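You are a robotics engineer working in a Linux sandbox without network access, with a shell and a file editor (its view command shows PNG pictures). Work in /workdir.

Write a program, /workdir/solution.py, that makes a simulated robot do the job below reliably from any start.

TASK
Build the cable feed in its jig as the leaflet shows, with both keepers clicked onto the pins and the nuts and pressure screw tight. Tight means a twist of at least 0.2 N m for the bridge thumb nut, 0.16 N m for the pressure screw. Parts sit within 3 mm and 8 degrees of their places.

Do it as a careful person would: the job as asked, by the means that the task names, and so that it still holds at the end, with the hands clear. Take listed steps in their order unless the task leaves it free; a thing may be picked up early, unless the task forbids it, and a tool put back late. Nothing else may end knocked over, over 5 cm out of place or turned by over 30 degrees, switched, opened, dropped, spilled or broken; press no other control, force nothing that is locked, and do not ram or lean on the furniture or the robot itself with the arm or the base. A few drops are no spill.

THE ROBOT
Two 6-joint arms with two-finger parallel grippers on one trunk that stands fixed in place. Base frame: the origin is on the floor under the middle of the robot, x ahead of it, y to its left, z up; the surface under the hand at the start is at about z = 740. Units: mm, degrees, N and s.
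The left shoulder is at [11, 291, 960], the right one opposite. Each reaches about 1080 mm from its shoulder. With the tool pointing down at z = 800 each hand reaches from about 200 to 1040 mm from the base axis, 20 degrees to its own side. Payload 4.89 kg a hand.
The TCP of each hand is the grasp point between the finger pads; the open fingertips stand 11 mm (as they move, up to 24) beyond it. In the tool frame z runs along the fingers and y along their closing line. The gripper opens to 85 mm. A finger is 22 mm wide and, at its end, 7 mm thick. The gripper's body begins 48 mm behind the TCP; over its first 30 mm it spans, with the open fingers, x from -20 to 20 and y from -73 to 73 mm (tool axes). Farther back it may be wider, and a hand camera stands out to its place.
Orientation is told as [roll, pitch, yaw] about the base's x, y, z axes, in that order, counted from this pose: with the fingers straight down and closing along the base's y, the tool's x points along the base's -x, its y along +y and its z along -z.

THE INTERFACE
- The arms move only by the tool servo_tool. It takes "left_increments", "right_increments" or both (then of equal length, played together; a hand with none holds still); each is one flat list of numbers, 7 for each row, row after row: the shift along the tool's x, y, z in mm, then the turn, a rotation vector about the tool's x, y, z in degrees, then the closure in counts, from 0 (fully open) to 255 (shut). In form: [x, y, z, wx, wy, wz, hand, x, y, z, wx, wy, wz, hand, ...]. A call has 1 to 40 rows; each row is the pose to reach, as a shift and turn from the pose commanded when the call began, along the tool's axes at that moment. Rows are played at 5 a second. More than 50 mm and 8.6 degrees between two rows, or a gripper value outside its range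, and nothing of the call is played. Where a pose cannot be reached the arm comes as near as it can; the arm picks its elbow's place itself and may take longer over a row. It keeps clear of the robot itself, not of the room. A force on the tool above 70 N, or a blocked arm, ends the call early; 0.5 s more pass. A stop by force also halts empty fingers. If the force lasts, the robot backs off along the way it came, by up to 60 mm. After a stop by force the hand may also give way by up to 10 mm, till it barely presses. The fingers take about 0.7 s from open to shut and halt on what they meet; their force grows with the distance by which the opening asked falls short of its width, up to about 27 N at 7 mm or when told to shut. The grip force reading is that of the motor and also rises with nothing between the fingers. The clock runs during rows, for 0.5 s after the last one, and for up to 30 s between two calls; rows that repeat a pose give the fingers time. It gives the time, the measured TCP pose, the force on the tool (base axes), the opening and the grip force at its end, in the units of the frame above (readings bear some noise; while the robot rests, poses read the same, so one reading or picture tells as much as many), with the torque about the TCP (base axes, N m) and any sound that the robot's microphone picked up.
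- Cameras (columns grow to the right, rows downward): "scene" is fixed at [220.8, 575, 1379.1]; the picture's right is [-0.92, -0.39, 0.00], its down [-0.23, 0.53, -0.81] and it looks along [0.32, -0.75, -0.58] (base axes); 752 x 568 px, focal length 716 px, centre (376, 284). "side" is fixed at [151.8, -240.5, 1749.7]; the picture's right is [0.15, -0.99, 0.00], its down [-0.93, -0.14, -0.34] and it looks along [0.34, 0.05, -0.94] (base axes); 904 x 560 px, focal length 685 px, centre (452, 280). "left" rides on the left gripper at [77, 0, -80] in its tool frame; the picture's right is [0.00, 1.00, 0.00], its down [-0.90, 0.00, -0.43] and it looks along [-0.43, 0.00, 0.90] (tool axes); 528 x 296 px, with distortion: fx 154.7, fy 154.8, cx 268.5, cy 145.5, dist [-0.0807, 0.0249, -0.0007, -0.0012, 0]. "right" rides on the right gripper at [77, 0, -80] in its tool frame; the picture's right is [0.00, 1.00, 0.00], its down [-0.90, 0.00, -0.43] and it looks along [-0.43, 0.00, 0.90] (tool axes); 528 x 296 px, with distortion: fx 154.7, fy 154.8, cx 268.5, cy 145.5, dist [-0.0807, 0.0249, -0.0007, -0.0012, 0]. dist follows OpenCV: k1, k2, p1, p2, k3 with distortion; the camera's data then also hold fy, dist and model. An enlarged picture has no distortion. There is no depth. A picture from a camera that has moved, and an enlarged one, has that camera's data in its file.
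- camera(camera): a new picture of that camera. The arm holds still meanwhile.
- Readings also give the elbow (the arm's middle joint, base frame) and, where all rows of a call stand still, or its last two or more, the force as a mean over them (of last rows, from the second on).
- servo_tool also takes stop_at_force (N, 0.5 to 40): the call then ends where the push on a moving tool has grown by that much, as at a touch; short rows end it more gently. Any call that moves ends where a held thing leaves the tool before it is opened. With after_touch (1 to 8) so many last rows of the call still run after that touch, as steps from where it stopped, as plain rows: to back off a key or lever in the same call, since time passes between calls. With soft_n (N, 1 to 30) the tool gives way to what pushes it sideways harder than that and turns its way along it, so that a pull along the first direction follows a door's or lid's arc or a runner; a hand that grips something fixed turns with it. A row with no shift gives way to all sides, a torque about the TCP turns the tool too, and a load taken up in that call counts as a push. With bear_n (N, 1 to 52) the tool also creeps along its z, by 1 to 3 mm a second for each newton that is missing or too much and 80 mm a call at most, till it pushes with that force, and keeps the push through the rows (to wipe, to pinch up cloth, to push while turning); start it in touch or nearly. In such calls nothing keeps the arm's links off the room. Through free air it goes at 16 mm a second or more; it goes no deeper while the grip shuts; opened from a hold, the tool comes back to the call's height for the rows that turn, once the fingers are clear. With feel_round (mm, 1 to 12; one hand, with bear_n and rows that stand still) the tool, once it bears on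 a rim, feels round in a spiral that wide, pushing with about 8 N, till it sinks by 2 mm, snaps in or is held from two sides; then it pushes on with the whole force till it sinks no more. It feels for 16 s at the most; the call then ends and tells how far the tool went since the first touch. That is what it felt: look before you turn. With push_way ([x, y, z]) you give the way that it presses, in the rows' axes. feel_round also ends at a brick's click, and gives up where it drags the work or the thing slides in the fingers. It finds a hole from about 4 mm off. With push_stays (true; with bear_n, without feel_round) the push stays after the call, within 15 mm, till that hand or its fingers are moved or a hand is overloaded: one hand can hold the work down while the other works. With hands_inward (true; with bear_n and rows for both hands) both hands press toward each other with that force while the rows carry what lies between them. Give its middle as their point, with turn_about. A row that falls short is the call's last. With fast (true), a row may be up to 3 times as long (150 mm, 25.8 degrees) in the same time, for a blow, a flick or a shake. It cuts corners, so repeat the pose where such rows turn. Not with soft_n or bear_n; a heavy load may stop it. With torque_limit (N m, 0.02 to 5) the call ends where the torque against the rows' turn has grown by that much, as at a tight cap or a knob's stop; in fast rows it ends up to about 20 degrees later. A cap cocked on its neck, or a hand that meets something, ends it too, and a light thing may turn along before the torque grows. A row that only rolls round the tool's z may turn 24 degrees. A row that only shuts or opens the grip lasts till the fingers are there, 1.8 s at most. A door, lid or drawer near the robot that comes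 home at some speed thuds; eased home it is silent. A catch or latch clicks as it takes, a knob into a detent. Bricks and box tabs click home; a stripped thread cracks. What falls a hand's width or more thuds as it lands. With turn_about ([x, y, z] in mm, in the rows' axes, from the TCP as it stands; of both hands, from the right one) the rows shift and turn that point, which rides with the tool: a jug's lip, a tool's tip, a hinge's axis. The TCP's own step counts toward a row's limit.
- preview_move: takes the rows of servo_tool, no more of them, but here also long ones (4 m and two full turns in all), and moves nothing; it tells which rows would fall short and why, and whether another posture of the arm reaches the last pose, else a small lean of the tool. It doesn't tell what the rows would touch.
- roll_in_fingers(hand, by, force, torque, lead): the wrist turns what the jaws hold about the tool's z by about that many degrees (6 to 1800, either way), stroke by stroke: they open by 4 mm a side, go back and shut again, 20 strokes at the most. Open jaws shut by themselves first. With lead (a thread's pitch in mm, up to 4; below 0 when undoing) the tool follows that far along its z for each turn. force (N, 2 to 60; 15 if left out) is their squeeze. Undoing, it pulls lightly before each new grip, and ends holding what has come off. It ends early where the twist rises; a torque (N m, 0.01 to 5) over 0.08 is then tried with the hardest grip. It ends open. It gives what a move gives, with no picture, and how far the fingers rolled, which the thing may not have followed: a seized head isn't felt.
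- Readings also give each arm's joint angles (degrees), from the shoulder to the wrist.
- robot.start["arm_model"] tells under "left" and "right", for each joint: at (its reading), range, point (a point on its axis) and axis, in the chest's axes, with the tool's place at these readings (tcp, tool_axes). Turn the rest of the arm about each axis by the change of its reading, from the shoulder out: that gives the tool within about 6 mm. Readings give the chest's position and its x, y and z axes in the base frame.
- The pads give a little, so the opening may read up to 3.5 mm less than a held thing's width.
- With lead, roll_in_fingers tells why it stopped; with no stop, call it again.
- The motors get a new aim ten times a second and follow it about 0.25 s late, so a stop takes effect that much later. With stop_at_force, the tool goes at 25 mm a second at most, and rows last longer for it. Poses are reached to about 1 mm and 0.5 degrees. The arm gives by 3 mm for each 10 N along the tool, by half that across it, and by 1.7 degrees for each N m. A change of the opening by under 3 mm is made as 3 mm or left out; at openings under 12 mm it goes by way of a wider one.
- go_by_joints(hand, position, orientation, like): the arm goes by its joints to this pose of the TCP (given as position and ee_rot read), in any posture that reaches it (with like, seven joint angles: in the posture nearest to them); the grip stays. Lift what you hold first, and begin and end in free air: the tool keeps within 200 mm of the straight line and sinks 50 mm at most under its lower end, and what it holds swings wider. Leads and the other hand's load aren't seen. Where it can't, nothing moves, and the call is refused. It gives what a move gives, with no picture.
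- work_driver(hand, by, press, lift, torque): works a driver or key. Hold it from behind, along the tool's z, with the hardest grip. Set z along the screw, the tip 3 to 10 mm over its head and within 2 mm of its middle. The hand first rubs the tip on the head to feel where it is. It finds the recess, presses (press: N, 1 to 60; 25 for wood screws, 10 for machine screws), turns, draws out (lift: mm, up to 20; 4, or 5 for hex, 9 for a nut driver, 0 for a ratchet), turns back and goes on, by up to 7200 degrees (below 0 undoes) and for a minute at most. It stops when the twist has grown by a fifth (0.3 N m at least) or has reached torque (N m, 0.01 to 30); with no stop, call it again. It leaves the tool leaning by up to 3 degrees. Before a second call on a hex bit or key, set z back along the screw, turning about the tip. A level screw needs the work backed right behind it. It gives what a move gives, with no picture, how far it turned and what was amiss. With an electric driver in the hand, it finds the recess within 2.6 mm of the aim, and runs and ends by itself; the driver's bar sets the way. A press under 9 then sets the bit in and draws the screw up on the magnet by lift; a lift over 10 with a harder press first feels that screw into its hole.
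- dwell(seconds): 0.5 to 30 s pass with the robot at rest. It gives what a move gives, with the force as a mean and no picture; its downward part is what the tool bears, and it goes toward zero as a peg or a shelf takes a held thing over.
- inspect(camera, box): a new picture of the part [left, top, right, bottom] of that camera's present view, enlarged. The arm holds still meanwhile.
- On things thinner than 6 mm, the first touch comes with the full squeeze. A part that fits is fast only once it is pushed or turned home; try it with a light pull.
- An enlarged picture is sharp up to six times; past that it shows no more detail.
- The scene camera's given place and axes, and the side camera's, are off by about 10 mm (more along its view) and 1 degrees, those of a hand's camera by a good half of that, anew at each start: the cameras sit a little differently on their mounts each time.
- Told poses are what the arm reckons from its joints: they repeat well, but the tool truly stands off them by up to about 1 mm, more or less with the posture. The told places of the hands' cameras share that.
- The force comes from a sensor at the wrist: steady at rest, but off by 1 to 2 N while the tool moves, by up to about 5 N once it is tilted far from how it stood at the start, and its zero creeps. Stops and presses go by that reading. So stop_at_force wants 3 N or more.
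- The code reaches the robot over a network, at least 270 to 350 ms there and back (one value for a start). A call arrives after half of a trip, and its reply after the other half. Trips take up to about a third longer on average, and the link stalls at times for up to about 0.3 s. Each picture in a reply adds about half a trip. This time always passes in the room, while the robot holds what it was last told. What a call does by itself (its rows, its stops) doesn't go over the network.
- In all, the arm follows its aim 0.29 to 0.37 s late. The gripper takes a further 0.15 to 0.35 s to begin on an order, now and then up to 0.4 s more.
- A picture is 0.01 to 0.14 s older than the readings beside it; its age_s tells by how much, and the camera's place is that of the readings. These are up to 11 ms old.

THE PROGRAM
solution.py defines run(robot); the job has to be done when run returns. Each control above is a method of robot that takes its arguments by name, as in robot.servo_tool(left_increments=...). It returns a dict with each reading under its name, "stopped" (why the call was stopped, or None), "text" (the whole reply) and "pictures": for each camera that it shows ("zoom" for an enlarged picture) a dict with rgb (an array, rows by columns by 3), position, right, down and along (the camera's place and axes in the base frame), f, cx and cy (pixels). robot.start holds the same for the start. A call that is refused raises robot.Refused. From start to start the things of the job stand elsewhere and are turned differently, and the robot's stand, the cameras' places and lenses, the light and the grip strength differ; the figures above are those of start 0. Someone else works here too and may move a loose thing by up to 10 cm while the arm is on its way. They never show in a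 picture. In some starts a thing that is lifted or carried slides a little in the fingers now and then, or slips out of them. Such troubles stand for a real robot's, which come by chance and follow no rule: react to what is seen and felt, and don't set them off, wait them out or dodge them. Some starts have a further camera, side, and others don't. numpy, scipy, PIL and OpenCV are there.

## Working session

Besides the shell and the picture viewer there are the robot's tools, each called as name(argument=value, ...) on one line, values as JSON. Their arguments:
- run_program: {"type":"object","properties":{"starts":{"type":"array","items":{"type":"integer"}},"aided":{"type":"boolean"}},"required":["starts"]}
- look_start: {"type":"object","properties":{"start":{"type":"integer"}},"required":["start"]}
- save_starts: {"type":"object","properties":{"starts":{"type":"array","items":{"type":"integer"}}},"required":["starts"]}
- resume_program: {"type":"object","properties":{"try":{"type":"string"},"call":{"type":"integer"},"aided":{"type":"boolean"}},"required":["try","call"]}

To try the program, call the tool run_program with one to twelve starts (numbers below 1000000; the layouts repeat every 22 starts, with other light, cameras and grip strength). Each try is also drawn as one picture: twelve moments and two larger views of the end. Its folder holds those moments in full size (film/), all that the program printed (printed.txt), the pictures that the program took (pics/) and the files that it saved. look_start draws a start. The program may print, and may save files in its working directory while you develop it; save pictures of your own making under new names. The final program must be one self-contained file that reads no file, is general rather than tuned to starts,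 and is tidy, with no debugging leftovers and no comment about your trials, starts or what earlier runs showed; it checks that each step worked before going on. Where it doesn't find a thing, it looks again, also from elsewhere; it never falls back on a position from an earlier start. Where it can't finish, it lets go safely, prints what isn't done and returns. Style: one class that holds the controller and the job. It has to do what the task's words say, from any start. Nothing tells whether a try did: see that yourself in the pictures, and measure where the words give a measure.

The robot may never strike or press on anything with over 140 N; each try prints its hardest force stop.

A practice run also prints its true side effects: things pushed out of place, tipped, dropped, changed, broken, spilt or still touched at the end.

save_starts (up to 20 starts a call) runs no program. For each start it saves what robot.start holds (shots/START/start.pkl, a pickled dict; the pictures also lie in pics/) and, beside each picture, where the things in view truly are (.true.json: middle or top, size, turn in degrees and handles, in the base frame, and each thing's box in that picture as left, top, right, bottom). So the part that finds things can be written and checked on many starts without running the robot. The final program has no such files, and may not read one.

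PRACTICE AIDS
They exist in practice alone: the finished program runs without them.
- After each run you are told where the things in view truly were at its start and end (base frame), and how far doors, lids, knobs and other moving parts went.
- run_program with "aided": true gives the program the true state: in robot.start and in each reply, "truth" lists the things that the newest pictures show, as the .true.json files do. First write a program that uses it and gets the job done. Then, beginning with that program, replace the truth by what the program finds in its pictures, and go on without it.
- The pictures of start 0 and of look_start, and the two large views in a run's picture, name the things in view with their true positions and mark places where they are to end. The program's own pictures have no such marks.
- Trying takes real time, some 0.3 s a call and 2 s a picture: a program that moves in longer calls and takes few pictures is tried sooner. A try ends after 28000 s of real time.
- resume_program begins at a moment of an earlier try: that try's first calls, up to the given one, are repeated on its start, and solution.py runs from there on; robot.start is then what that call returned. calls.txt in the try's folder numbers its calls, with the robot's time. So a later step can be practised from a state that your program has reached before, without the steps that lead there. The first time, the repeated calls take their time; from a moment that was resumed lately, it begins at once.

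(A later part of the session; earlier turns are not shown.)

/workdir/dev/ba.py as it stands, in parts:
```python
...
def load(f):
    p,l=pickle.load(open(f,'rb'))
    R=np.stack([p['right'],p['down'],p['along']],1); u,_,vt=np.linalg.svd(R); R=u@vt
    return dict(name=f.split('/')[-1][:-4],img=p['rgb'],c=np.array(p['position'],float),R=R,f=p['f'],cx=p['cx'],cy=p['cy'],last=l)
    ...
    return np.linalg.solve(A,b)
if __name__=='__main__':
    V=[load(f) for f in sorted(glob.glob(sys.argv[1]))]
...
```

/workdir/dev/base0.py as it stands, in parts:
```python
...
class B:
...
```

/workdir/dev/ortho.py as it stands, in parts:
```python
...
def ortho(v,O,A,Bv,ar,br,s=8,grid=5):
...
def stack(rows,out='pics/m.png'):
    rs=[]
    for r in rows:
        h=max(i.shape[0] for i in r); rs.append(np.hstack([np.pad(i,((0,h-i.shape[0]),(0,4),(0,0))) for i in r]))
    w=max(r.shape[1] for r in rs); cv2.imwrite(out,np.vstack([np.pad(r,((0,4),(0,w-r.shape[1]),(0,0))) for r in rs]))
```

View /workdir/pics/m.png

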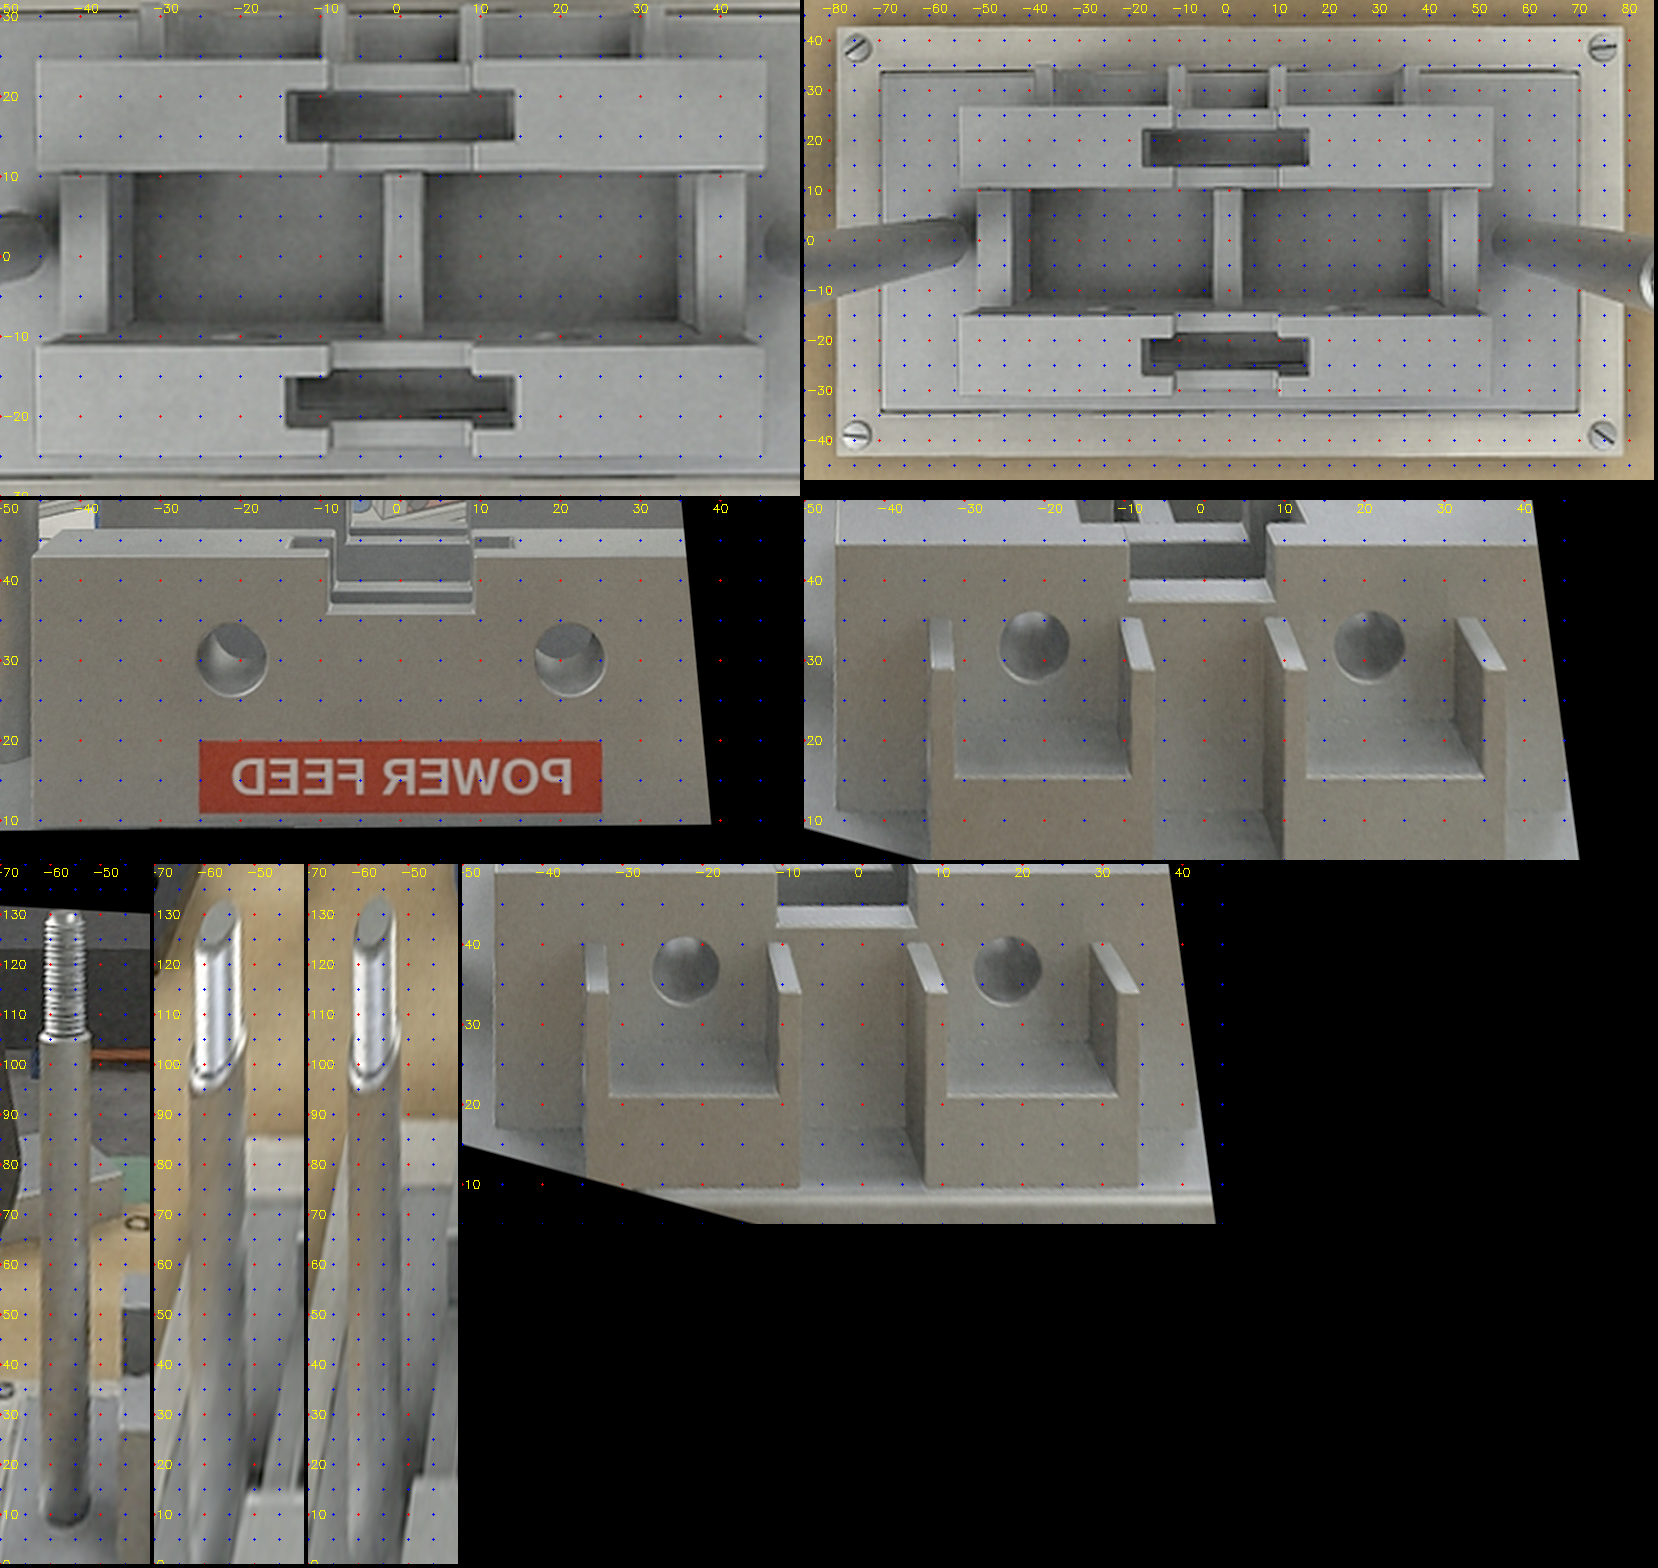

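```bash
mkdir -p /workdir/src; cd /workdir; cat > src/a_geom.py <<'E'
import itertools
from types import SimpleNamespace as Record

import cv2
import numpy as np
from scipy.spatial.transform import Rotation

X, Y, Z = np.eye(3)


# ---------------------------------------------------------------- rigid motions (mm, degrees)

def unit(v):
    v = np.asarray(v, float)
    return v / np.maximum(np.linalg.norm(v, axis=-1, keepdims=True), 1e-9)


def turn(vector):
    """Rotation matrix of a rotation vector."""
    return cv2.Rodrigues(np.radians(np.asarray(vector, float)))[0]


def turn_of(R):
    """Rotation vector of a rotation matrix."""
    return Rotation.from_matrix(R[:3, :3]).as_rotvec(degrees=True)


def pose(p=(0, 0, 0), R=None):
    T = np.eye(4)
    T[:3, 3] = p
    if R is not None:
        T[:3, :3] = R
    return T


def spin(vector):
    return pose(R=turn(vector))


def nudge(x):
    """Pose of six numbers: a shift and a rotation vector."""
    return pose(x[:3], turn(x[3:6]))


def inverse(T):
    return pose(-T[:3, :3].T @ T[:3, 3], T[:3, :3].T)


def carry(T, points):
    return np.asarray(points, float) @ T[:3, :3].T + T[:3, 3]


def shifted(T, by):
    return pose(T[:3, 3] + by, T[:3, :3])


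def angle(a, b):
    return float(np.degrees(np.arccos(np.clip(unit(a) @ unit(b), -1, 1))))


def swing(a, b):
    """The smallest rotation that takes direction a to direction b."""
    axis = np.cross(unit(a), unit(b))
    if np.linalg.norm(axis) < 1e-6:
        axis = np.cross(a, X if abs(unit(a)[0]) < 0.8 else Y)
    return turn(unit(axis) * angle(a, b))


def gap(A, B):
    """Distance and angle between two poses."""
    return np.linalg.norm(A[:3, 3] - B[:3, 3]), np.linalg.norm(turn_of(A[:3, :3].T @ B[:3, :3]))


# ---------------------------------------------------------------- shapes: solids and their edges

def line(*corners):
    return [("line", np.array(a, float), np.array(b, float)) for a, b in zip(corners, corners[1:])]


def loop(*corners):
    return line(*corners, corners[0])


def oblong(x0, x1, y0, y1, z):
    return loop((x0, y0, z), (x1, y0, z), (x1, y1, z), (x0, y1, z))


def ring(radius, centre, axis=2):
    return [("ring", radius, np.array(centre, float), axis)]


def bulk(x0, x1, y0, y1, z0, z1):
    """A solid box that shows no edges of its own."""
    return [("box", np.minimum((x0, y0, z0), (x1, y1, z1)), np.maximum((x0, y0, z0), (x1, y1, z1)))]


def block(x0, x1, y0, y1, z0, z1):
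    uprights = [line((x, y, z0), (x, y, z1))[0] for x in (x0, x1) for y in (y0, y1)]
    return bulk(x0, x1, y0, y1, z0, z1) + oblong(x0, x1, y0, y1, z0) + oblong(x0, x1, y0, y1, z1) + uprights


def rod(radius, start, end, at=(0, 0, 0), axis=2, rims=(True, True)):
    at, along = np.array(at, float), np.eye(3)[axis]
    items = [("rod", radius, at + along * (start + end) / 2, axis, abs(end - start) / 2)]
    for height, shown in zip((start, end), rims):
        if shown:
            items += ring(radius, at + along * height, axis)
    return items


def shape(items, step=1.5):
    """Collects items into solids and into points, with directions, along the edges."""
    points, ways = [np.zeros((0, 3))], [np.zeros((0, 3))]
    for kind, *data in items:
        if kind == "line":
            a, b = data
            n = max(1, int(np.linalg.norm(b - a) / step + 0.37))
            points.append(a + np.outer((np.arange(n) + 0.5) / n, b - a))
            ways.append(np.tile(unit(b - a), (n, 1)))
        elif kind == "ring":
            radius, centre, axis = data
            t = np.linspace(0, 2 * np.pi, max(16, int(2 * np.pi * radius / step)), endpoint=False)[:, None]
            u, v = np.eye(3)[(axis + 1) % 3], np.eye(3)[(axis + 2) % 3]
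            points.append(centre + radius * (np.cos(t) * u + np.sin(t) * v))
            ways.append(np.cos(t) * v - np.sin(t) * u)
    boxes = [item[1:] for item in items if item[0] == "box"]
    return Record(points=np.vstack(points), ways=np.vstack(ways), step=step,
                  low=np.array([b[0] for b in boxes], float).reshape(-1, 3),
                  high=np.array([b[1] for b in boxes], float).reshape(-1, 3),
                  rods=[item[1:] for item in items if item[0] == "rod"])


def entry(body, origins, rays, margin):
    """How far along each ray (in its own lengths) the body, grown by the margin, is first met."""
    origins, rays = np.broadcast_arrays(origins, np.where(np.abs(rays) < 1e-9, 1e-9, rays))
    first = np.full(len(rays), np.inf)
    if len(body.low):
        a = (body.low - margin - origins[:, None]) / rays[:, None]
        b = (body.high + margin - origins[:, None]) / rays[:, None]
        near, far = np.minimum(a, b).max(2), np.maximum(a, b).min(2)
        first = np.where((near < far) & (far > 0), near, np.inf).min(1)
    for radius, centre, axis, half in body.rods:
        o, (i, j) = origins - centre, ((axis + 1) % 3, (axis + 2) % 3)
        a = rays[:, i] ** 2 + rays[:, j] ** 2
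        b = o[:, i] * rays[:, i] + o[:, j] * rays[:, j]
        square = b * b - a * (o[:, i] ** 2 + o[:, j] ** 2 - (radius + margin) ** 2)
        root = np.sqrt(np.maximum(square, 0))
        ends = (np.array([[-1], [1]]) * (half + margin) - o[:, axis]) / rays[:, axis]
        near, far = np.maximum((-b - root) / a, ends.min(0)), np.minimum((root - b) / a, ends.max(0))
        first = np.minimum(first, np.where((square > 0) & (near < far) & (far > 0), near, np.inf))
    return first


def distance(body, points):
    """Distance of each point from the body, below zero inside it."""
    result = np.full(len(points), np.inf)
    if len(body.low):
        d = np.maximum(body.low - points[:, None], points[:, None] - body.high)
        result = (np.linalg.norm(np.maximum(d, 0), axis=2) + np.minimum(d.max(2), 0)).min(1)
    for radius, centre, axis, half in body.rods:
        o = points - centre
        a, b = np.hypot(o[:, (axis + 1) % 3], o[:, (axis + 2) % 3]) - radius, np.abs(o[:, axis]) - half
        result = np.minimum(result, np.hypot(np.maximum(a, 0), np.maximum(b, 0)) + np.minimum(np.maximum(a, b), 0))
    return result


def contour(body, eye):
    """The body's edges and the sides of its rods as they lie for an eye in the body's frame."""
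    points, ways = [body.points], [body.ways]
    for radius, centre, axis, half in body.rods:
        along = np.eye(3)[axis]
        across = (eye - centre) * (1 - along)
        away = np.linalg.norm(across)
        if away > 1.3 * radius:
            n = max(1, int(2 * half / body.step + 0.37))
            heights = np.outer(((np.arange(n) + 0.5) / n * 2 - 1) * half, along)
            u, share = across / away, radius / away
            v = np.cross(along, u) * np.sqrt(1 - share ** 2)
            points += [centre + heights + radius * (share * u + side * v) for side in (-1, 1)]
            ways.append(np.tile(along, (2 * n, 1)))
    return np.vstack(points), np.vstack(ways)


def open_to(body, points, eye, margin=-0.12):
    """Which points the body does not hide from the eye."""
    return entry(body, points, eye - points, margin) > 1
E
cat > src/c_edges.py <<'E'


# ---------------------------------------------------------------- fitting shapes to pictures

def project(view, points):
    """Pixels of points given in the camera's frame."""
    return view.centre + view.f * points[..., :2] / np.maximum(points[..., 2:], 1.0)


def sample(image, pixels):
    pixels = pixels.astype(np.float32)
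    return cv2.remap(image, pixels[..., 0], pixels[..., 1], cv2.INTER_LINEAR, borderMode=cv2.BORDER_REPLICATE)


def seen_edges(view, body, T, screens=()):
    """The edge points that show when T takes the body to the camera's frame.

    Screens are (shape, pose in the camera's frame) of whatever may stand in the way.
    Gives the points in the body's frame, their pixels, the normals there and the edges' foreshortening.
    """
    eye = inverse(T)[:3, 3]
    points, ways = contour(body, eye)
    ahead = carry(T, points)
    pixels = project(view, ahead)
    keep = (ahead[:, 2] > 15) & (pixels > 3).all(1) & (pixels < view.size - 4).all(1)
    keep[keep] = open_to(body, points[keep], eye)
    for screen, place in screens:
        back = inverse(place)
        keep[keep] = open_to(screen, carry(back, ahead[keep]), back[:3, 3], -0.05)
    tangent = project(view, carry(T, points[keep] + 0.1 * ways[keep])) - pixels[keep]
    length = np.linalg.norm(tangent, axis=1) * ahead[keep, 2] / (0.1 * view.f)
    return points[keep], pixels[keep], unit(tangent)[:, ::-1] * (1, -1), np.minimum(length, 1.0)


def contrast(view, pixels, normals, reach):
    """How strong an edge is at each whole pixel along each normal, from 0 to 1, and its raw slope."""
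    steps = np.arange(-reach - 1, reach + 2)[None, :, None]
    along = (normals[:, ::-1] * (1, -1))[:, None]
    before, on, after = (sample(view.smooth, pixels[:, None] + steps * normals[:, None] + k * along)
                         for k in (-1.5, 0, 1.5))
    mean = (before + on + after) / 3
    slope = np.linalg.norm(mean[:, 2:] - mean[:, :-2], axis=2) / 2
    aslant = np.linalg.norm(after - before, axis=2)[:, 1:-1] / 3
    slope = np.maximum(slope - 0.7 * aslant, 0)
    return slope ** 2 / (slope ** 2 + EDGE_SLOPE ** 2), slope


def nearest_edges(view, pixels, normals, spread):
    """Offset along each normal to the likeliest edge, and how much that edge is worth."""
    reach = int(min(2.2 * spread + 2, 45))
    strength, slope = contrast(view, pixels, normals, reach)
    left, mid, right = slope[:, :-2], slope[:, 1:-1], slope[:, 2:]
    peak = (mid >= left) & (mid > right)
    offsets = np.arange(1 - reach, reach) + np.clip((right - left) / (2 * (2 * mid - left - right) + 1e-9), -0.5, 0.5)
    worth = peak * strength[:, 1:-1] * np.exp(-0.5 * (offsets / spread) ** 2)
    best = np.arange(len(pixels)), (worth * (mid + 1e-6) ** 0.3).argmax(1)
    return offsets[best], worth[best]


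def fit_edges(views, body, place, start, slack, spreads, screens=None):
    """Finds the numbers x for which place(x)[i] lays the body's edges on those in views[i].

    Slack holds the numbers' likely distances from zero; spreads (mm) are the widths of successive searches.
    Gives x, the share of the edges that was found, and the uncertainty of x.
    """
    x, slack = np.array(start, float), np.asarray(slack, float)
    found, normal = 0.0, np.diag(slack ** -2.0)
    for spread in spreads:
        poses = place(x)
        moved = [place(x + 1e-3 * step) for step in np.eye(len(x))]
        slopes, misses, worths, scales, shown = [], [], [], [], []
        for i, view in enumerate(views):
            points, pixels, normals, length = seen_edges(view, body, poses[i], screens[i] if screens else ())
            if len(points) < 5:
                continue
            grain = np.median(carry(poses[i], points)[:, 2]) / view.f
            width = max(spread / grain, 1.2)
            offsets, worth = nearest_edges(view, pixels, normals, width)
            others = np.array([m[i] for m in moved])
            ahead = points @ others[:, :3, :3].transpose(0, 2, 1) + others[:, None, :3, 3]
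            slopes.append(((project(view, ahead) - pixels) * normals).sum(2).T * 1e3 * grain)
            misses.append(offsets * grain)
            worths.append(worth * length)
            scales.append(np.full(len(points), 0.5 * width * grain))
            shown.append(length)
        if not slopes:
            return x, 0.0, slack
        J, miss, worth, scale = map(np.concatenate, (slopes, misses, worths, scales))
        step = np.zeros(len(x))
        for _ in range(5):
            weight = worth / (1 + ((miss - J @ step) / scale) ** 2) / (3 * scale) ** 2 * min(body.step, 3) / 3
            normal = J.T @ (weight[:, None] * J) + np.diag(slack ** -2.0)
            step = np.linalg.solve(normal, J.T @ (weight * miss) - x / slack ** 2)
        x = x + step
        found = worth.sum() / np.concatenate(shown).sum()
    return x, float(found), np.sqrt(np.diag(np.linalg.inv(normal)))


EDGE_SLOPE = 0.02


def make_view(picture):
    """A picture with its told camera pose and the smoothed logarithm of its colours."""
    u, _, vt = np.linalg.svd(np.stack([picture["right"], picture["down"], picture["along"]], 1))
    rgb = np.asarray(picture["rgb"])
    return Record(rgb=rgb, told=pose(picture["position"], u @ vt), f=float(picture["f"]),
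                  centre=np.array([picture["cx"], picture["cy"]]) - 0.5, size=np.array(rgb.shape[1::-1]),
                  smooth=np.log(cv2.GaussianBlur(rgb.astype(np.float32), (0, 0), 0.8) + 25))
E
cat > dev/dims.py <<'E'
import sys,pickle,glob
exec(open('src/a_geom.py').read()); exec(open('src/c_edges.py').read())
def loadv(f):
    p,l=pickle.load(open(f,'rb')); v=make_view(p); v.name=f.split('/')[-1][:-4]; v.last=l; return v
def draw(v,body,T,screens=(),im=None,col=(0,255,0),s=1):
    if im is None: im=cv2.resize(v.rgb[:,:,::-1].copy(),None,fx=s,fy=s,interpolation=cv2.INTER_CUBIC)
    _,px,_,_=seen_edges(v,body,T,screens)
    for p in px:
        q=((p+.5)*s-.5).round().astype(int); im[q[1],q[0]]=col
        if s>1: im[q[1]+1,q[0]]=col;im[q[1],q[0]+1]=col;im[q[1]+1,q[0]+1]=col
    return im
def tile(ims,cols,out='pics/m.png'):
    h=max(i.shape[0] for i in ims);w=max(i.shape[1] for i in ims)
    ims=[np.pad(i,((0,h-i.shape[0]),(0,w-i.shape[1]),(0,0))) for i in ims]
    while len(ims)%cols: ims.append(np.zeros_like(ims[0]))
    cv2.imwrite(out,np.vstack([np.hstack(ims[i:i+cols]) for i in range(0,len(ims),cols)]))
def fit_dims(views,build,D,place,x0,slack,spreads,fixed=(),screens=None,dslack=1.5,intr=False):
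    """joint fit of dims D (dict) and pose numbers"""
    keys=[k for k in D if k not in fixed]; D=dict(D); D0=dict(D); x=np.array(x0,float); slack=np.array(slack,float); e=np.zeros(3)
    for spread in spreads:
        body=shape(build(Record(**D))); bodies=[shape(build(Record(**{**D,k:D[k]+1e-4}))) for k in keys]
        poses=place(x); moved=[place(x+1e-3*s) for s in np.eye(len(x))]
        Js,ms,ws,ss=[],[],[],[]
        for i,v in enumerate(views):
            T=poses[i]; eye=inverse(T)[:3,3]
            pts,px,nr,ln=seen_edges(v,body,T,screens[i] if screens else ())
            if len(pts)<5: continue
            allp,_=contour(body,eye)
            from scipy.spatial import cKDTree
            idx=cKDTree(allp).query(pts)[1]
            grain=np.median(carry(T,pts)[:,2])/v.f; width=max(spread/grain,1.2)
            off,w=nearest_edges(v,px,nr,width)
            cols=[((project(v,carry(m[i],pts))-px)*nr).sum(1)*1e3 for m in moved]
            for b in bodies:
                ap=contour(b,eye)[0]
                cols.append(((project(v,carry(T,ap[idx]))-px)*nr).sum(1)*1e4 if len(ap)==len(allp) else np.zeros(len(pts)))
            cols+=[nr[:,0],nr[:,1],((px-v.centre)*nr).sum(1)*.01]
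            Js.append(np.array(cols).T*grain); ms.append(off*grain); ws.append(w*ln); ss.append(np.full(len(pts),.5*width*grain))
        J,m,w,sc=map(np.concatenate,(Js,ms,ws,ss))
        cur=np.r_[x,[D[k]-D0[k] for k in keys],e]; sl=np.r_[slack,[dslack]*len(keys),[1 if intr else 1e-6]*3]; st=np.zeros(len(cur))
        for _ in range(5):
            wt=w/(1+((m-J@st)/sc)**2)/(3*sc)**2*.5
            N=J.T@(wt[:,None]*J)+np.diag(sl**-2.); st=np.linalg.solve(N,J.T@(wt*m)-cur/sl**2)
        x=x+st[:len(x)]
        for k,d in zip(keys,st[len(x):]): D[k]+=d
        e=e+st[-3:]
        for v in views: v.centre=v.centre+st[-3:-1]; v.f*=1+.01*st[-1]
    sd=np.sqrt(np.diag(np.linalg.inv(N)))
    print(' '.join(f'{k}={D[k]:.2f}'+('?' if s>.15 else '') for k,s in zip(keys,sd[len(x):])),'intr',e.round(2),'found',w.mean().round(2),'rms',np.sqrt((w*m*m).sum()/w.sum()).round(3))
    return x,D
def jig(d):
    it=bulk(-d.fx,d.fx,-d.fy,d.fy,0,d.fz)+oblong(-d.fx,d.fx,-d.fy,d.fy,d.fz)+bulk(-d.bx,d.bx,-d.by,d.by,0,d.bz)+oblong(-d.bx,d.bx,-d.by,d.by,d.bz)
    for sx in(-1,1):
        for sy in(-1,1):
            it+=ring(d.sr,(sx*d.sx,sy*d.sy,d.sz))
            it+=bulk(sx*d.wi,sx*d.wo,sy*d.ny,sy*d.wy,0,d.wz)
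            it+=loop(*[(sx*a,sy*b,d.wz) for a,b in[(d.wi,d.wy),(d.wo,d.wy),(d.wo,d.ny),(d.so,d.ny),(d.so,d.sly),(d.si,d.sly),(d.si,d.ny),(d.wi,d.ny)]])
            it+=line((sx*d.wo,sy*d.wy,d.bz),(sx*d.wo,sy*d.wy,d.wz))
            for x in(d.wi,d.wo): it+=ring(d.hr,(sx*x,sy*d.hy,d.hz),0)+line((sx*x,sy*d.ny,d.nz),(sx*x,sy*d.ny,d.wz))
        it+=bulk(sx*d.wi,sx*d.wo,-d.wy,d.wy,0,d.nz)
        for x in(d.wi,d.wo,d.si,d.so): it+=line((sx*x,-d.ny,d.nz),(sx*x,d.ny,d.nz))
    for sy in(-1,1):
        it+=rod(d.pr,d.bz,d.pz,(0,sy*d.py,0))+rod(d.tr,d.pz,d.tz-1,(0,sy*d.py,0),rims=(0,0))+ring(d.ttr,(0,sy*d.py,d.tz))
        it+=bulk(-d.wi,d.wi,sy*d.ei,sy*d.eo,0,d.ez)+line((-10,sy*d.ei,d.ez),(10,sy*d.ei,d.ez))+line((-10,sy*d.eo,d.ez),(10,sy*d.eo,d.ez))+line((-10,sy*d.my,d.mz),(10,sy*d.my,d.mz))
        for s in(-1,1):
            a,b=sy*d.hy+s*d.ki,sy*d.hy+s*d.ko
            it+=bulk(d.wo,d.kx,a,b,0,d.kz)+oblong(d.wo,d.kx,a,b,d.kz)+line((d.kx,a,d.kf),(d.kx,a,d.kz))+line((d.kx,b,d.bz),(d.kx,b,d.kz))
        it+=bulk(d.wo,d.kx,sy*d.hy-d.ki,sy*d.hy+d.ki,0,d.kf)+line((d.kx,sy*d.hy-d.ki,d.kf),(d.kx,sy*d.hy+d.ki,d.kf))
    it+=bulk(-d.wi,d.wi,-d.my,d.my,0,d.mz)
    it+=loop((-d.wo,-d.ly,d.l0),(-d.wo,d.ly,d.l0),(-d.wo,d.ly,d.l1),(-d.wo,-d.ly,d.l1))
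    return it
JD=dict(fx=43,fy=79,fz=8,bx=33.5,by=69.5,bz=10,sr=2.8,sx=39,sy=75,sz=8.5,wi=10.6,wo=24.2,ny=9,wy=45.5,wz=44,so=20.6,si=14.2,sly=14.3,hr=4.5,hy=21,hz=31,nz=37,pr=5,pz=105,py=57,tr=4,tz=130,ttr=3,ei=39.5,eo=45.5,ez=31,my=2.5,mz=31,ki=10.5,ko=13.3,kx=30.5,kz=34,kf=21,ly=25,l0=12,l1=21)
if __name__=='__main__':
    V=[loadv(f) for f in sorted(glob.glob('runs/006_start0/k0[0-9]?.pkl')+glob.glob('runs/006_start0/k1[012]?.pkl')+glob.glob('runs/005_start0/j*[ab].pkl'))]
    grp=sorted(set(v.name[:3] for v in V)); G=[grp.index(v.name[:3]) for v in V]
    def place(x):
        J=pose((560.3,-105.4,757))@nudge(x[6:12]); C=nudge(x[:6])
        E=[nudge(x[12+6*g:18+6*g]) for g in range(len(grp))]
        return [inverse(v.told@C@E[g])@J for v,g in zip(V,G)]
    x0=np.r_[[-.5,1.8,8,-.1,-.1,.55],np.zeros(6+6*len(grp))]
    sl=np.r_[[9]*3,[1]*3,[5]*3,[.01,.01,1],[.3,.3,.3,.08,.08,.08]*len(grp)]
    x,_,_=fit_edges(V,shape(jig(Record(**JD))),place,x0,sl,[1.5,1,.7,.5])
    x,D=fit_dims(V,jig,JD,place,x,sl,[.8,.6,.4,.3,.3,.25,.25],intr=True)
    print(x[:12].round(2)); E=x[12:].reshape(-1,6); print(E.std(0).round(2))
    P=place(x); b=shape(jig(Record(**D)))
    tile([draw(v,b,P[i],s=1.5) for i,v in enumerate(V) if v.name in('k01b','k05b','k09b','k07b','j11a','k09a')],2)
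    pickle.dump((x[:12],D),open('dev/jigfit.pkl','wb'))
E
time python3 dev/dims.py
```

```text
fx=43.41 fy=79.41? fz=7.22? bx=33.48 by=69.46 bz=9.32? sr=2.93 sx=38.88 sy=74.91? sz=7.60? wi=11.00 wo=24.96 ny=9.08 wy=45.85 wz=44.32? so=21.34 si=14.65 sly=14.44 hr=4.38 hy=20.99 hz=31.76? nz=37.20? pr=4.93 pz=105.44? py=57.03 tr=3.96 tz=130.59? ttr=2.96 ei=39.48 eo=45.88 ez=30.31? my=2.52 mz=30.24? ki=10.50 ko=13.34 kx=30.44 kz=35.19? kf=20.64? ly=25.01 l0=12.33? l1=21.28? intr [ 0.05 -0.01  0.16] found 0.69 rms 0.288
[-0.38  1.87  7.32 -0.02 -0.2   0.56 -0.4   0.27 -0.72  0.    0.01  0.02]
[0.06 0.08 0.11 0.03 0.02 0.01]
real	0m25.598s
user	0m29.990s
sys	0m1.942s
```

View /workdir/pics/m.png

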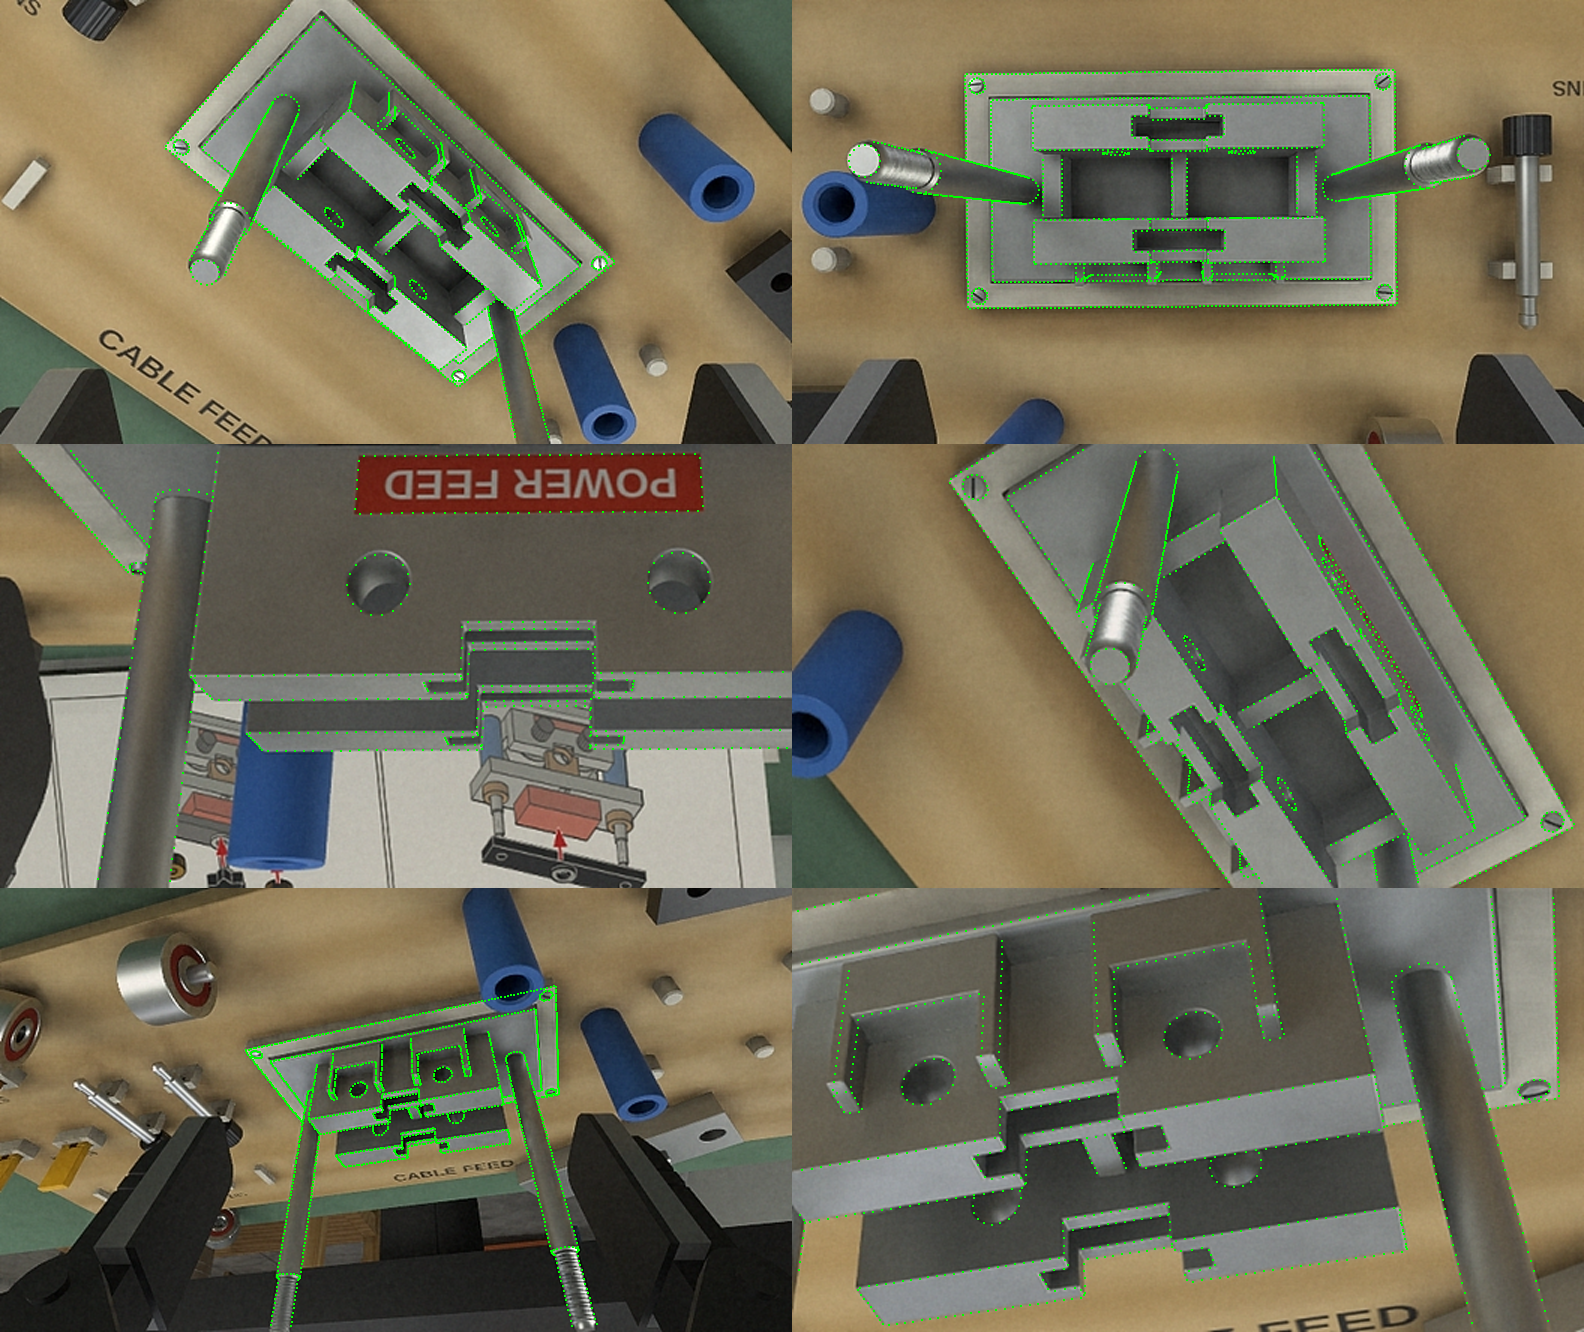

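```bash
cd /workdir; cat > dev/dims2.py <<'E'
import sys; sys.path.insert(0,'dev')
from dims import *
C=nudge(pickle.load(open('dev/jigfit.pkl','rb'))[0][:6])
ALL={v.name:v for v in [loadv(f) for f in sorted(glob.glob('runs/006_start0/k*.pkl')+glob.glob('runs/005_start0/j*a.pkl'))]}
IM=[]
def go(name,names,build,D,T0,fixed=(),sl=(2,2,.5,.01,.01,3),spreads=(2,1.5,1,.7,.5,.4,.3,.3),show=1):
    V=[ALL[n] for n in names.split()]
    def place(x): return [inverse(v.told@C@nudge(x[6+6*i:12+6*i]))@shifted(pose(T0[:3,3])@spin(x[3:6])@pose(R=T0[:3,:3]),x[:3]) for i,v in enumerate(V)]
    s=np.r_[sl,[.15,.15,.15,.04,.04,.04]*len(V)]
    x,_,_=fit_edges(V,shape(build(Record(**D))),place,np.zeros(len(s)),s,[2,1.5,1])
    print(name,end=': ')
    x,D=fit_dims(V,build,D,place,x,s,spreads[2:],fixed)
    print('    at',(T0[:3,3]+x[:3]-[559.9,-105.13,756.6]).round(2),x[3:6].round(1))
    P=place(x)
    for i in range(show):
        b=shape(build(Record(**D))); im=draw(V[i],b,P[i],s=2); px=seen_edges(V[i],b,P[i])[1]*2; lo=np.maximum(px.min(0)-15,0).astype(int); hi=(px.max(0)+15).astype(int)
        im=im[lo[1]:hi[1],lo[0]:hi[0]]; k=min(480/im.shape[1],360/im.shape[0]); IM.append(cv2.resize(im,None,fx=k,fy=k,interpolation=cv2.INTER_AREA if k<1 else cv2.INTER_CUBIC))
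def faces(d,rs): return [q for s in(-1,1) for r in rs for q in ring(r,(0,0,s*d.h))]
go('roller','k44a k43a k45a',lambda d:rod(d.R,-d.h,d.h)+faces(d,(d.a,d.b,d.c)),dict(R=18,h=10,a=13.5,b=8.5,c=4.4),pose((658,68,775),swing(Z,turn(Z*141)@Y)),sl=(2,2,1,3,3,3))
go('top','k42a k41a k40a',lambda d:rod(d.R,-d.h,d.h)+faces(d,(d.a,d.b))+rod(d.c,-d.L,-d.h)+rod(d.c,d.h,d.L),dict(R=17.5,h=10,a=13,b=8,c=4,L=20),pose((661,-27,774.5),swing(Z,turn(Z*-2)@Y)),sl=(2,2,1,3,3,3))
go('pin','k13a k14a k15a k16a j01a k01b',lambda d:rod(d.R,d.a,d.b)+rod(d.r,d.b,d.c,rims=(0,1))+rod(d.g,d.c,d.d,rims=(0,0))+rod(d.t,d.d,d.e)+ring(d.tr,(0,0,d.f)),dict(R=8,a=-38,b=-23,r=4,c=26,g=2.8,d=32,t=3.3,e=36,tr=2,f=38),pose((574,20,770),swing(Z,X)),fixed=('a',),sl=(2,2,1,.1,.1,1))
go('sleeve','j00a j01a j02a j03a j04a j06a k01b k09a',lambda d:rod(d.R,0,d.h)+ring(d.r,(0,0,d.h)),dict(R=10,h=54,r=5.6),pose((566,-208,756.6)),sl=(2,2,.01,.01,.01,.01))
go('bush','k38a k37a k39a k31a k32a k33a',lambda d:rod(d.R,d.a,d.h)+rod(d.s,0,d.a,rims=(1,0))+ring(d.r,(0,0,d.h)),dict(R=11,h=24,a=14,s=7,r=5.4),pose((573,-350,756.6)),sl=(2,2,.01,.01,.01,.01))
go('nut','k31a k32a k33a k35a k36a',lambda d:rod(d.R,0,d.h)+ring(d.r,(0,0,d.h)),dict(R=13,h=16,r=4.3),pose((530,-457,740)),sl=(9,9,.01,.01,.01,.01))
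go('yoke','k26a k25a k27a',lambda d:block(-d.x,d.x,-d.y,d.y,0,d.h)+[q for s in(-1,1) for q in ring(d.r,(0,s*d.hy,d.h))+rod(d.dr,d.h,d.dz,(0,s*d.dy,0))+line(*[(s*a,b,d.h) for a,b in[(0,d.wy),(d.wx,d.wy),(d.wx,d.ny),(d.nx,d.ny),(d.nx,-d.ny),(d.wx,-d.ny),(d.wx,-d.wy),(0,-d.wy)]])+line((s*d.wx,-d.ny,d.nz),(s*d.wx,d.ny,d.nz))],dict(x=23,y=70,h=16,r=7.4,hy=57,dr=3,dz=23,dy=26,wx=11,wy=19,ny=4.4,nx=21,nz=8),pose((432,-225,756.6),turn(Z*27)),sl=(2,2,.01,.01,.01,3))
go('bridge','k29a k28a k30a',lambda d:block(-d.x,d.x,-d.y,d.y,d.z0,d.h)+[q for s in(-1,1) for q in ring(d.r,(0,s*d.hy,d.h))]+rod(d.br,d.h,d.bz)+ring(d.cr,(0,0,d.bz)),dict(x=13,y=70,z0=6,h=18,r=4.4,hy=57,br=11,bz=20,cr=4.4),pose((645,-290,756.6)),sl=(2,2,.01,.01,.01,3))
go('keeper','k17a k16a k18a k21a',lambda d:block(-d.x,d.x,-d.y,d.y,d.z0,d.h)+block(-d.sx,d.sx,-d.sy,d.sy,0,d.sz),dict(x=2.5,y=10,z0=14,h=39,sx=7,sy=14.5,sz=10),pose((550,130,756.6)),sl=(2,2,.01,.01,.01,1))
go('guide','k20a k17a k18a k19a k21a',lambda d:block(-d.x,d.x,-d.y,d.y,0,d.h)+ring(d.r,(-d.x,0,d.hz),0)+ring(d.r,(d.x,0,d.hz),0)+block(-d.sx,d.sx,-d.sy,d.sy,0,d.sz),dict(x=3,y=14,h=34,r=9,hz=18,sx=7.5,sy=18.5,sz=10),pose((620,130,756.6)),sl=(2,2,.01,.01,.01,1))
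tile(IM,4)
from ortho import ortho,stack
def ov(n):
    v=ALL[n];T=v.told@C; return dict(img=v.rgb,c=T[:3,3],R=T[:3,:3],f=v.f,cx=v.centre[0],cy=v.centre[1])
O=np.array([559.9,-105.13,756.6])
stack([[ortho(ov('k22a'),O+5*Z,Y,X,(90,290),(-125,-70),4),ortho(ov('k13a'),O+13*Z,Y,X,(105,195),(-30,55),4),ortho(ov('k31a'),O+44*Z,Y,X,(-330,-270),(-30,30),6)],
 [ortho(ov('k28a'),O+10*Z,Y,X,(-260,-100),(0,110),4),ortho(ov('k26a'),O+10*Z,Y,X,(-260,-100),(-60,50),4),ortho(ov('k32a'),O,Y,Z,(-330,-270),(-15,70),4)]],'pics/m2.png')
cv2.imwrite('pics/m.png',np.vstack([np.pad(i,((0,0),(0,1920-i.shape[1]),(0,0))) for i in(cv2.imread('pics/m.png'),cv2.imread('pics/m2.png'))]))
E
time python3 dev/dims2.py
```

```text
roller: R=17.87 h=9.82 a=12.91 b=8.37? c=4.10? intr [-0.  0.  0.] found 0.59 rms 0.148
    at [ 98.03 172.17  18.34] [ 0.4 -0.3 -0.2]
top: R=17.99 h=9.92 a=12.84? b=8.25? c=3.98 L=19.95? intr [-0.  0.  0.] found 0.58 rms 0.136
    at [100.77  78.18  17.75] [-0.3  0.  -0.6]
pin: R=7.70 b=-24.08? r=3.60 c=25.70? g=2.72? d=32.23? t=3.03? e=36.44? tr=2.52? f=37.83? intr [ 0. -0.  0.] found 0.56 rms 0.284
    at [ 13.99 124.79  12.99] [ 0.   0.  -0.2]
sleeve: R=9.86 h=53.83? r=5.43 intr [ 0.  0. -0.] found 0.7 rms 0.241
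    at [   5.97 -103.13    0.  ] [-0.  0.  0.]
bush: R=10.91 h=24.28? a=14.93? s=6.66? r=5.21 intr [-0. -0.  0.] found 0.65 rms 0.197
    at [  12.72 -244.62    0.  ] [-0. -0.  0.]
nut: R=13.13? h=15.53? r=3.99? intr [ 0. -0.  0.] found 0.17 rms 0.409
    at [ -30.36 -351.39  -16.6 ] [-0. -0. -0.]
yoke: x=22.96 y=69.94 h=15.92? r=7.26 hy=57.15? dr=2.97? dz=22.87? dy=26.19? wx=10.79? wy=19.64? ny=4.49? nx=20.72? nz=8.00? intr [-0.  0.  0.] found 0.79 rms 0.204
    at [-128.09 -119.77    0.  ] [ 0.  -0.  -0.2]
bridge: x=13.05 y=70.16 z0=6.10? h=15.94? r=4.15? hy=57.23? br=11.04 bz=19.63? cr=3.95? intr [ 0.  0. -0.] found 0.81 rms 0.152
    at [  84.97 -184.59   -0.  ] [ 0. -0. -0.]
keeper: x=2.40 y=9.58 z0=12.44? h=38.84? sx=7.00 sy=14.51 sz=8.68? intr [-0.  0. -0.] found 0.65 rms 0.185
    at [-10.07 234.63   0.  ] [ 0.  -0.   0.1]
guide: x=2.83 y=13.74 h=33.19? r=8.63 hz=17.09? sx=7.55 sy=18.55 sz=8.46? intr [0. 0. 0.] found 0.7 rms 0.201
    at [ 60.12 234.75   0.  ] [0. 0. 0.]
real	0m2.848s
user	0m4.533s
sys	0m0.172s
```

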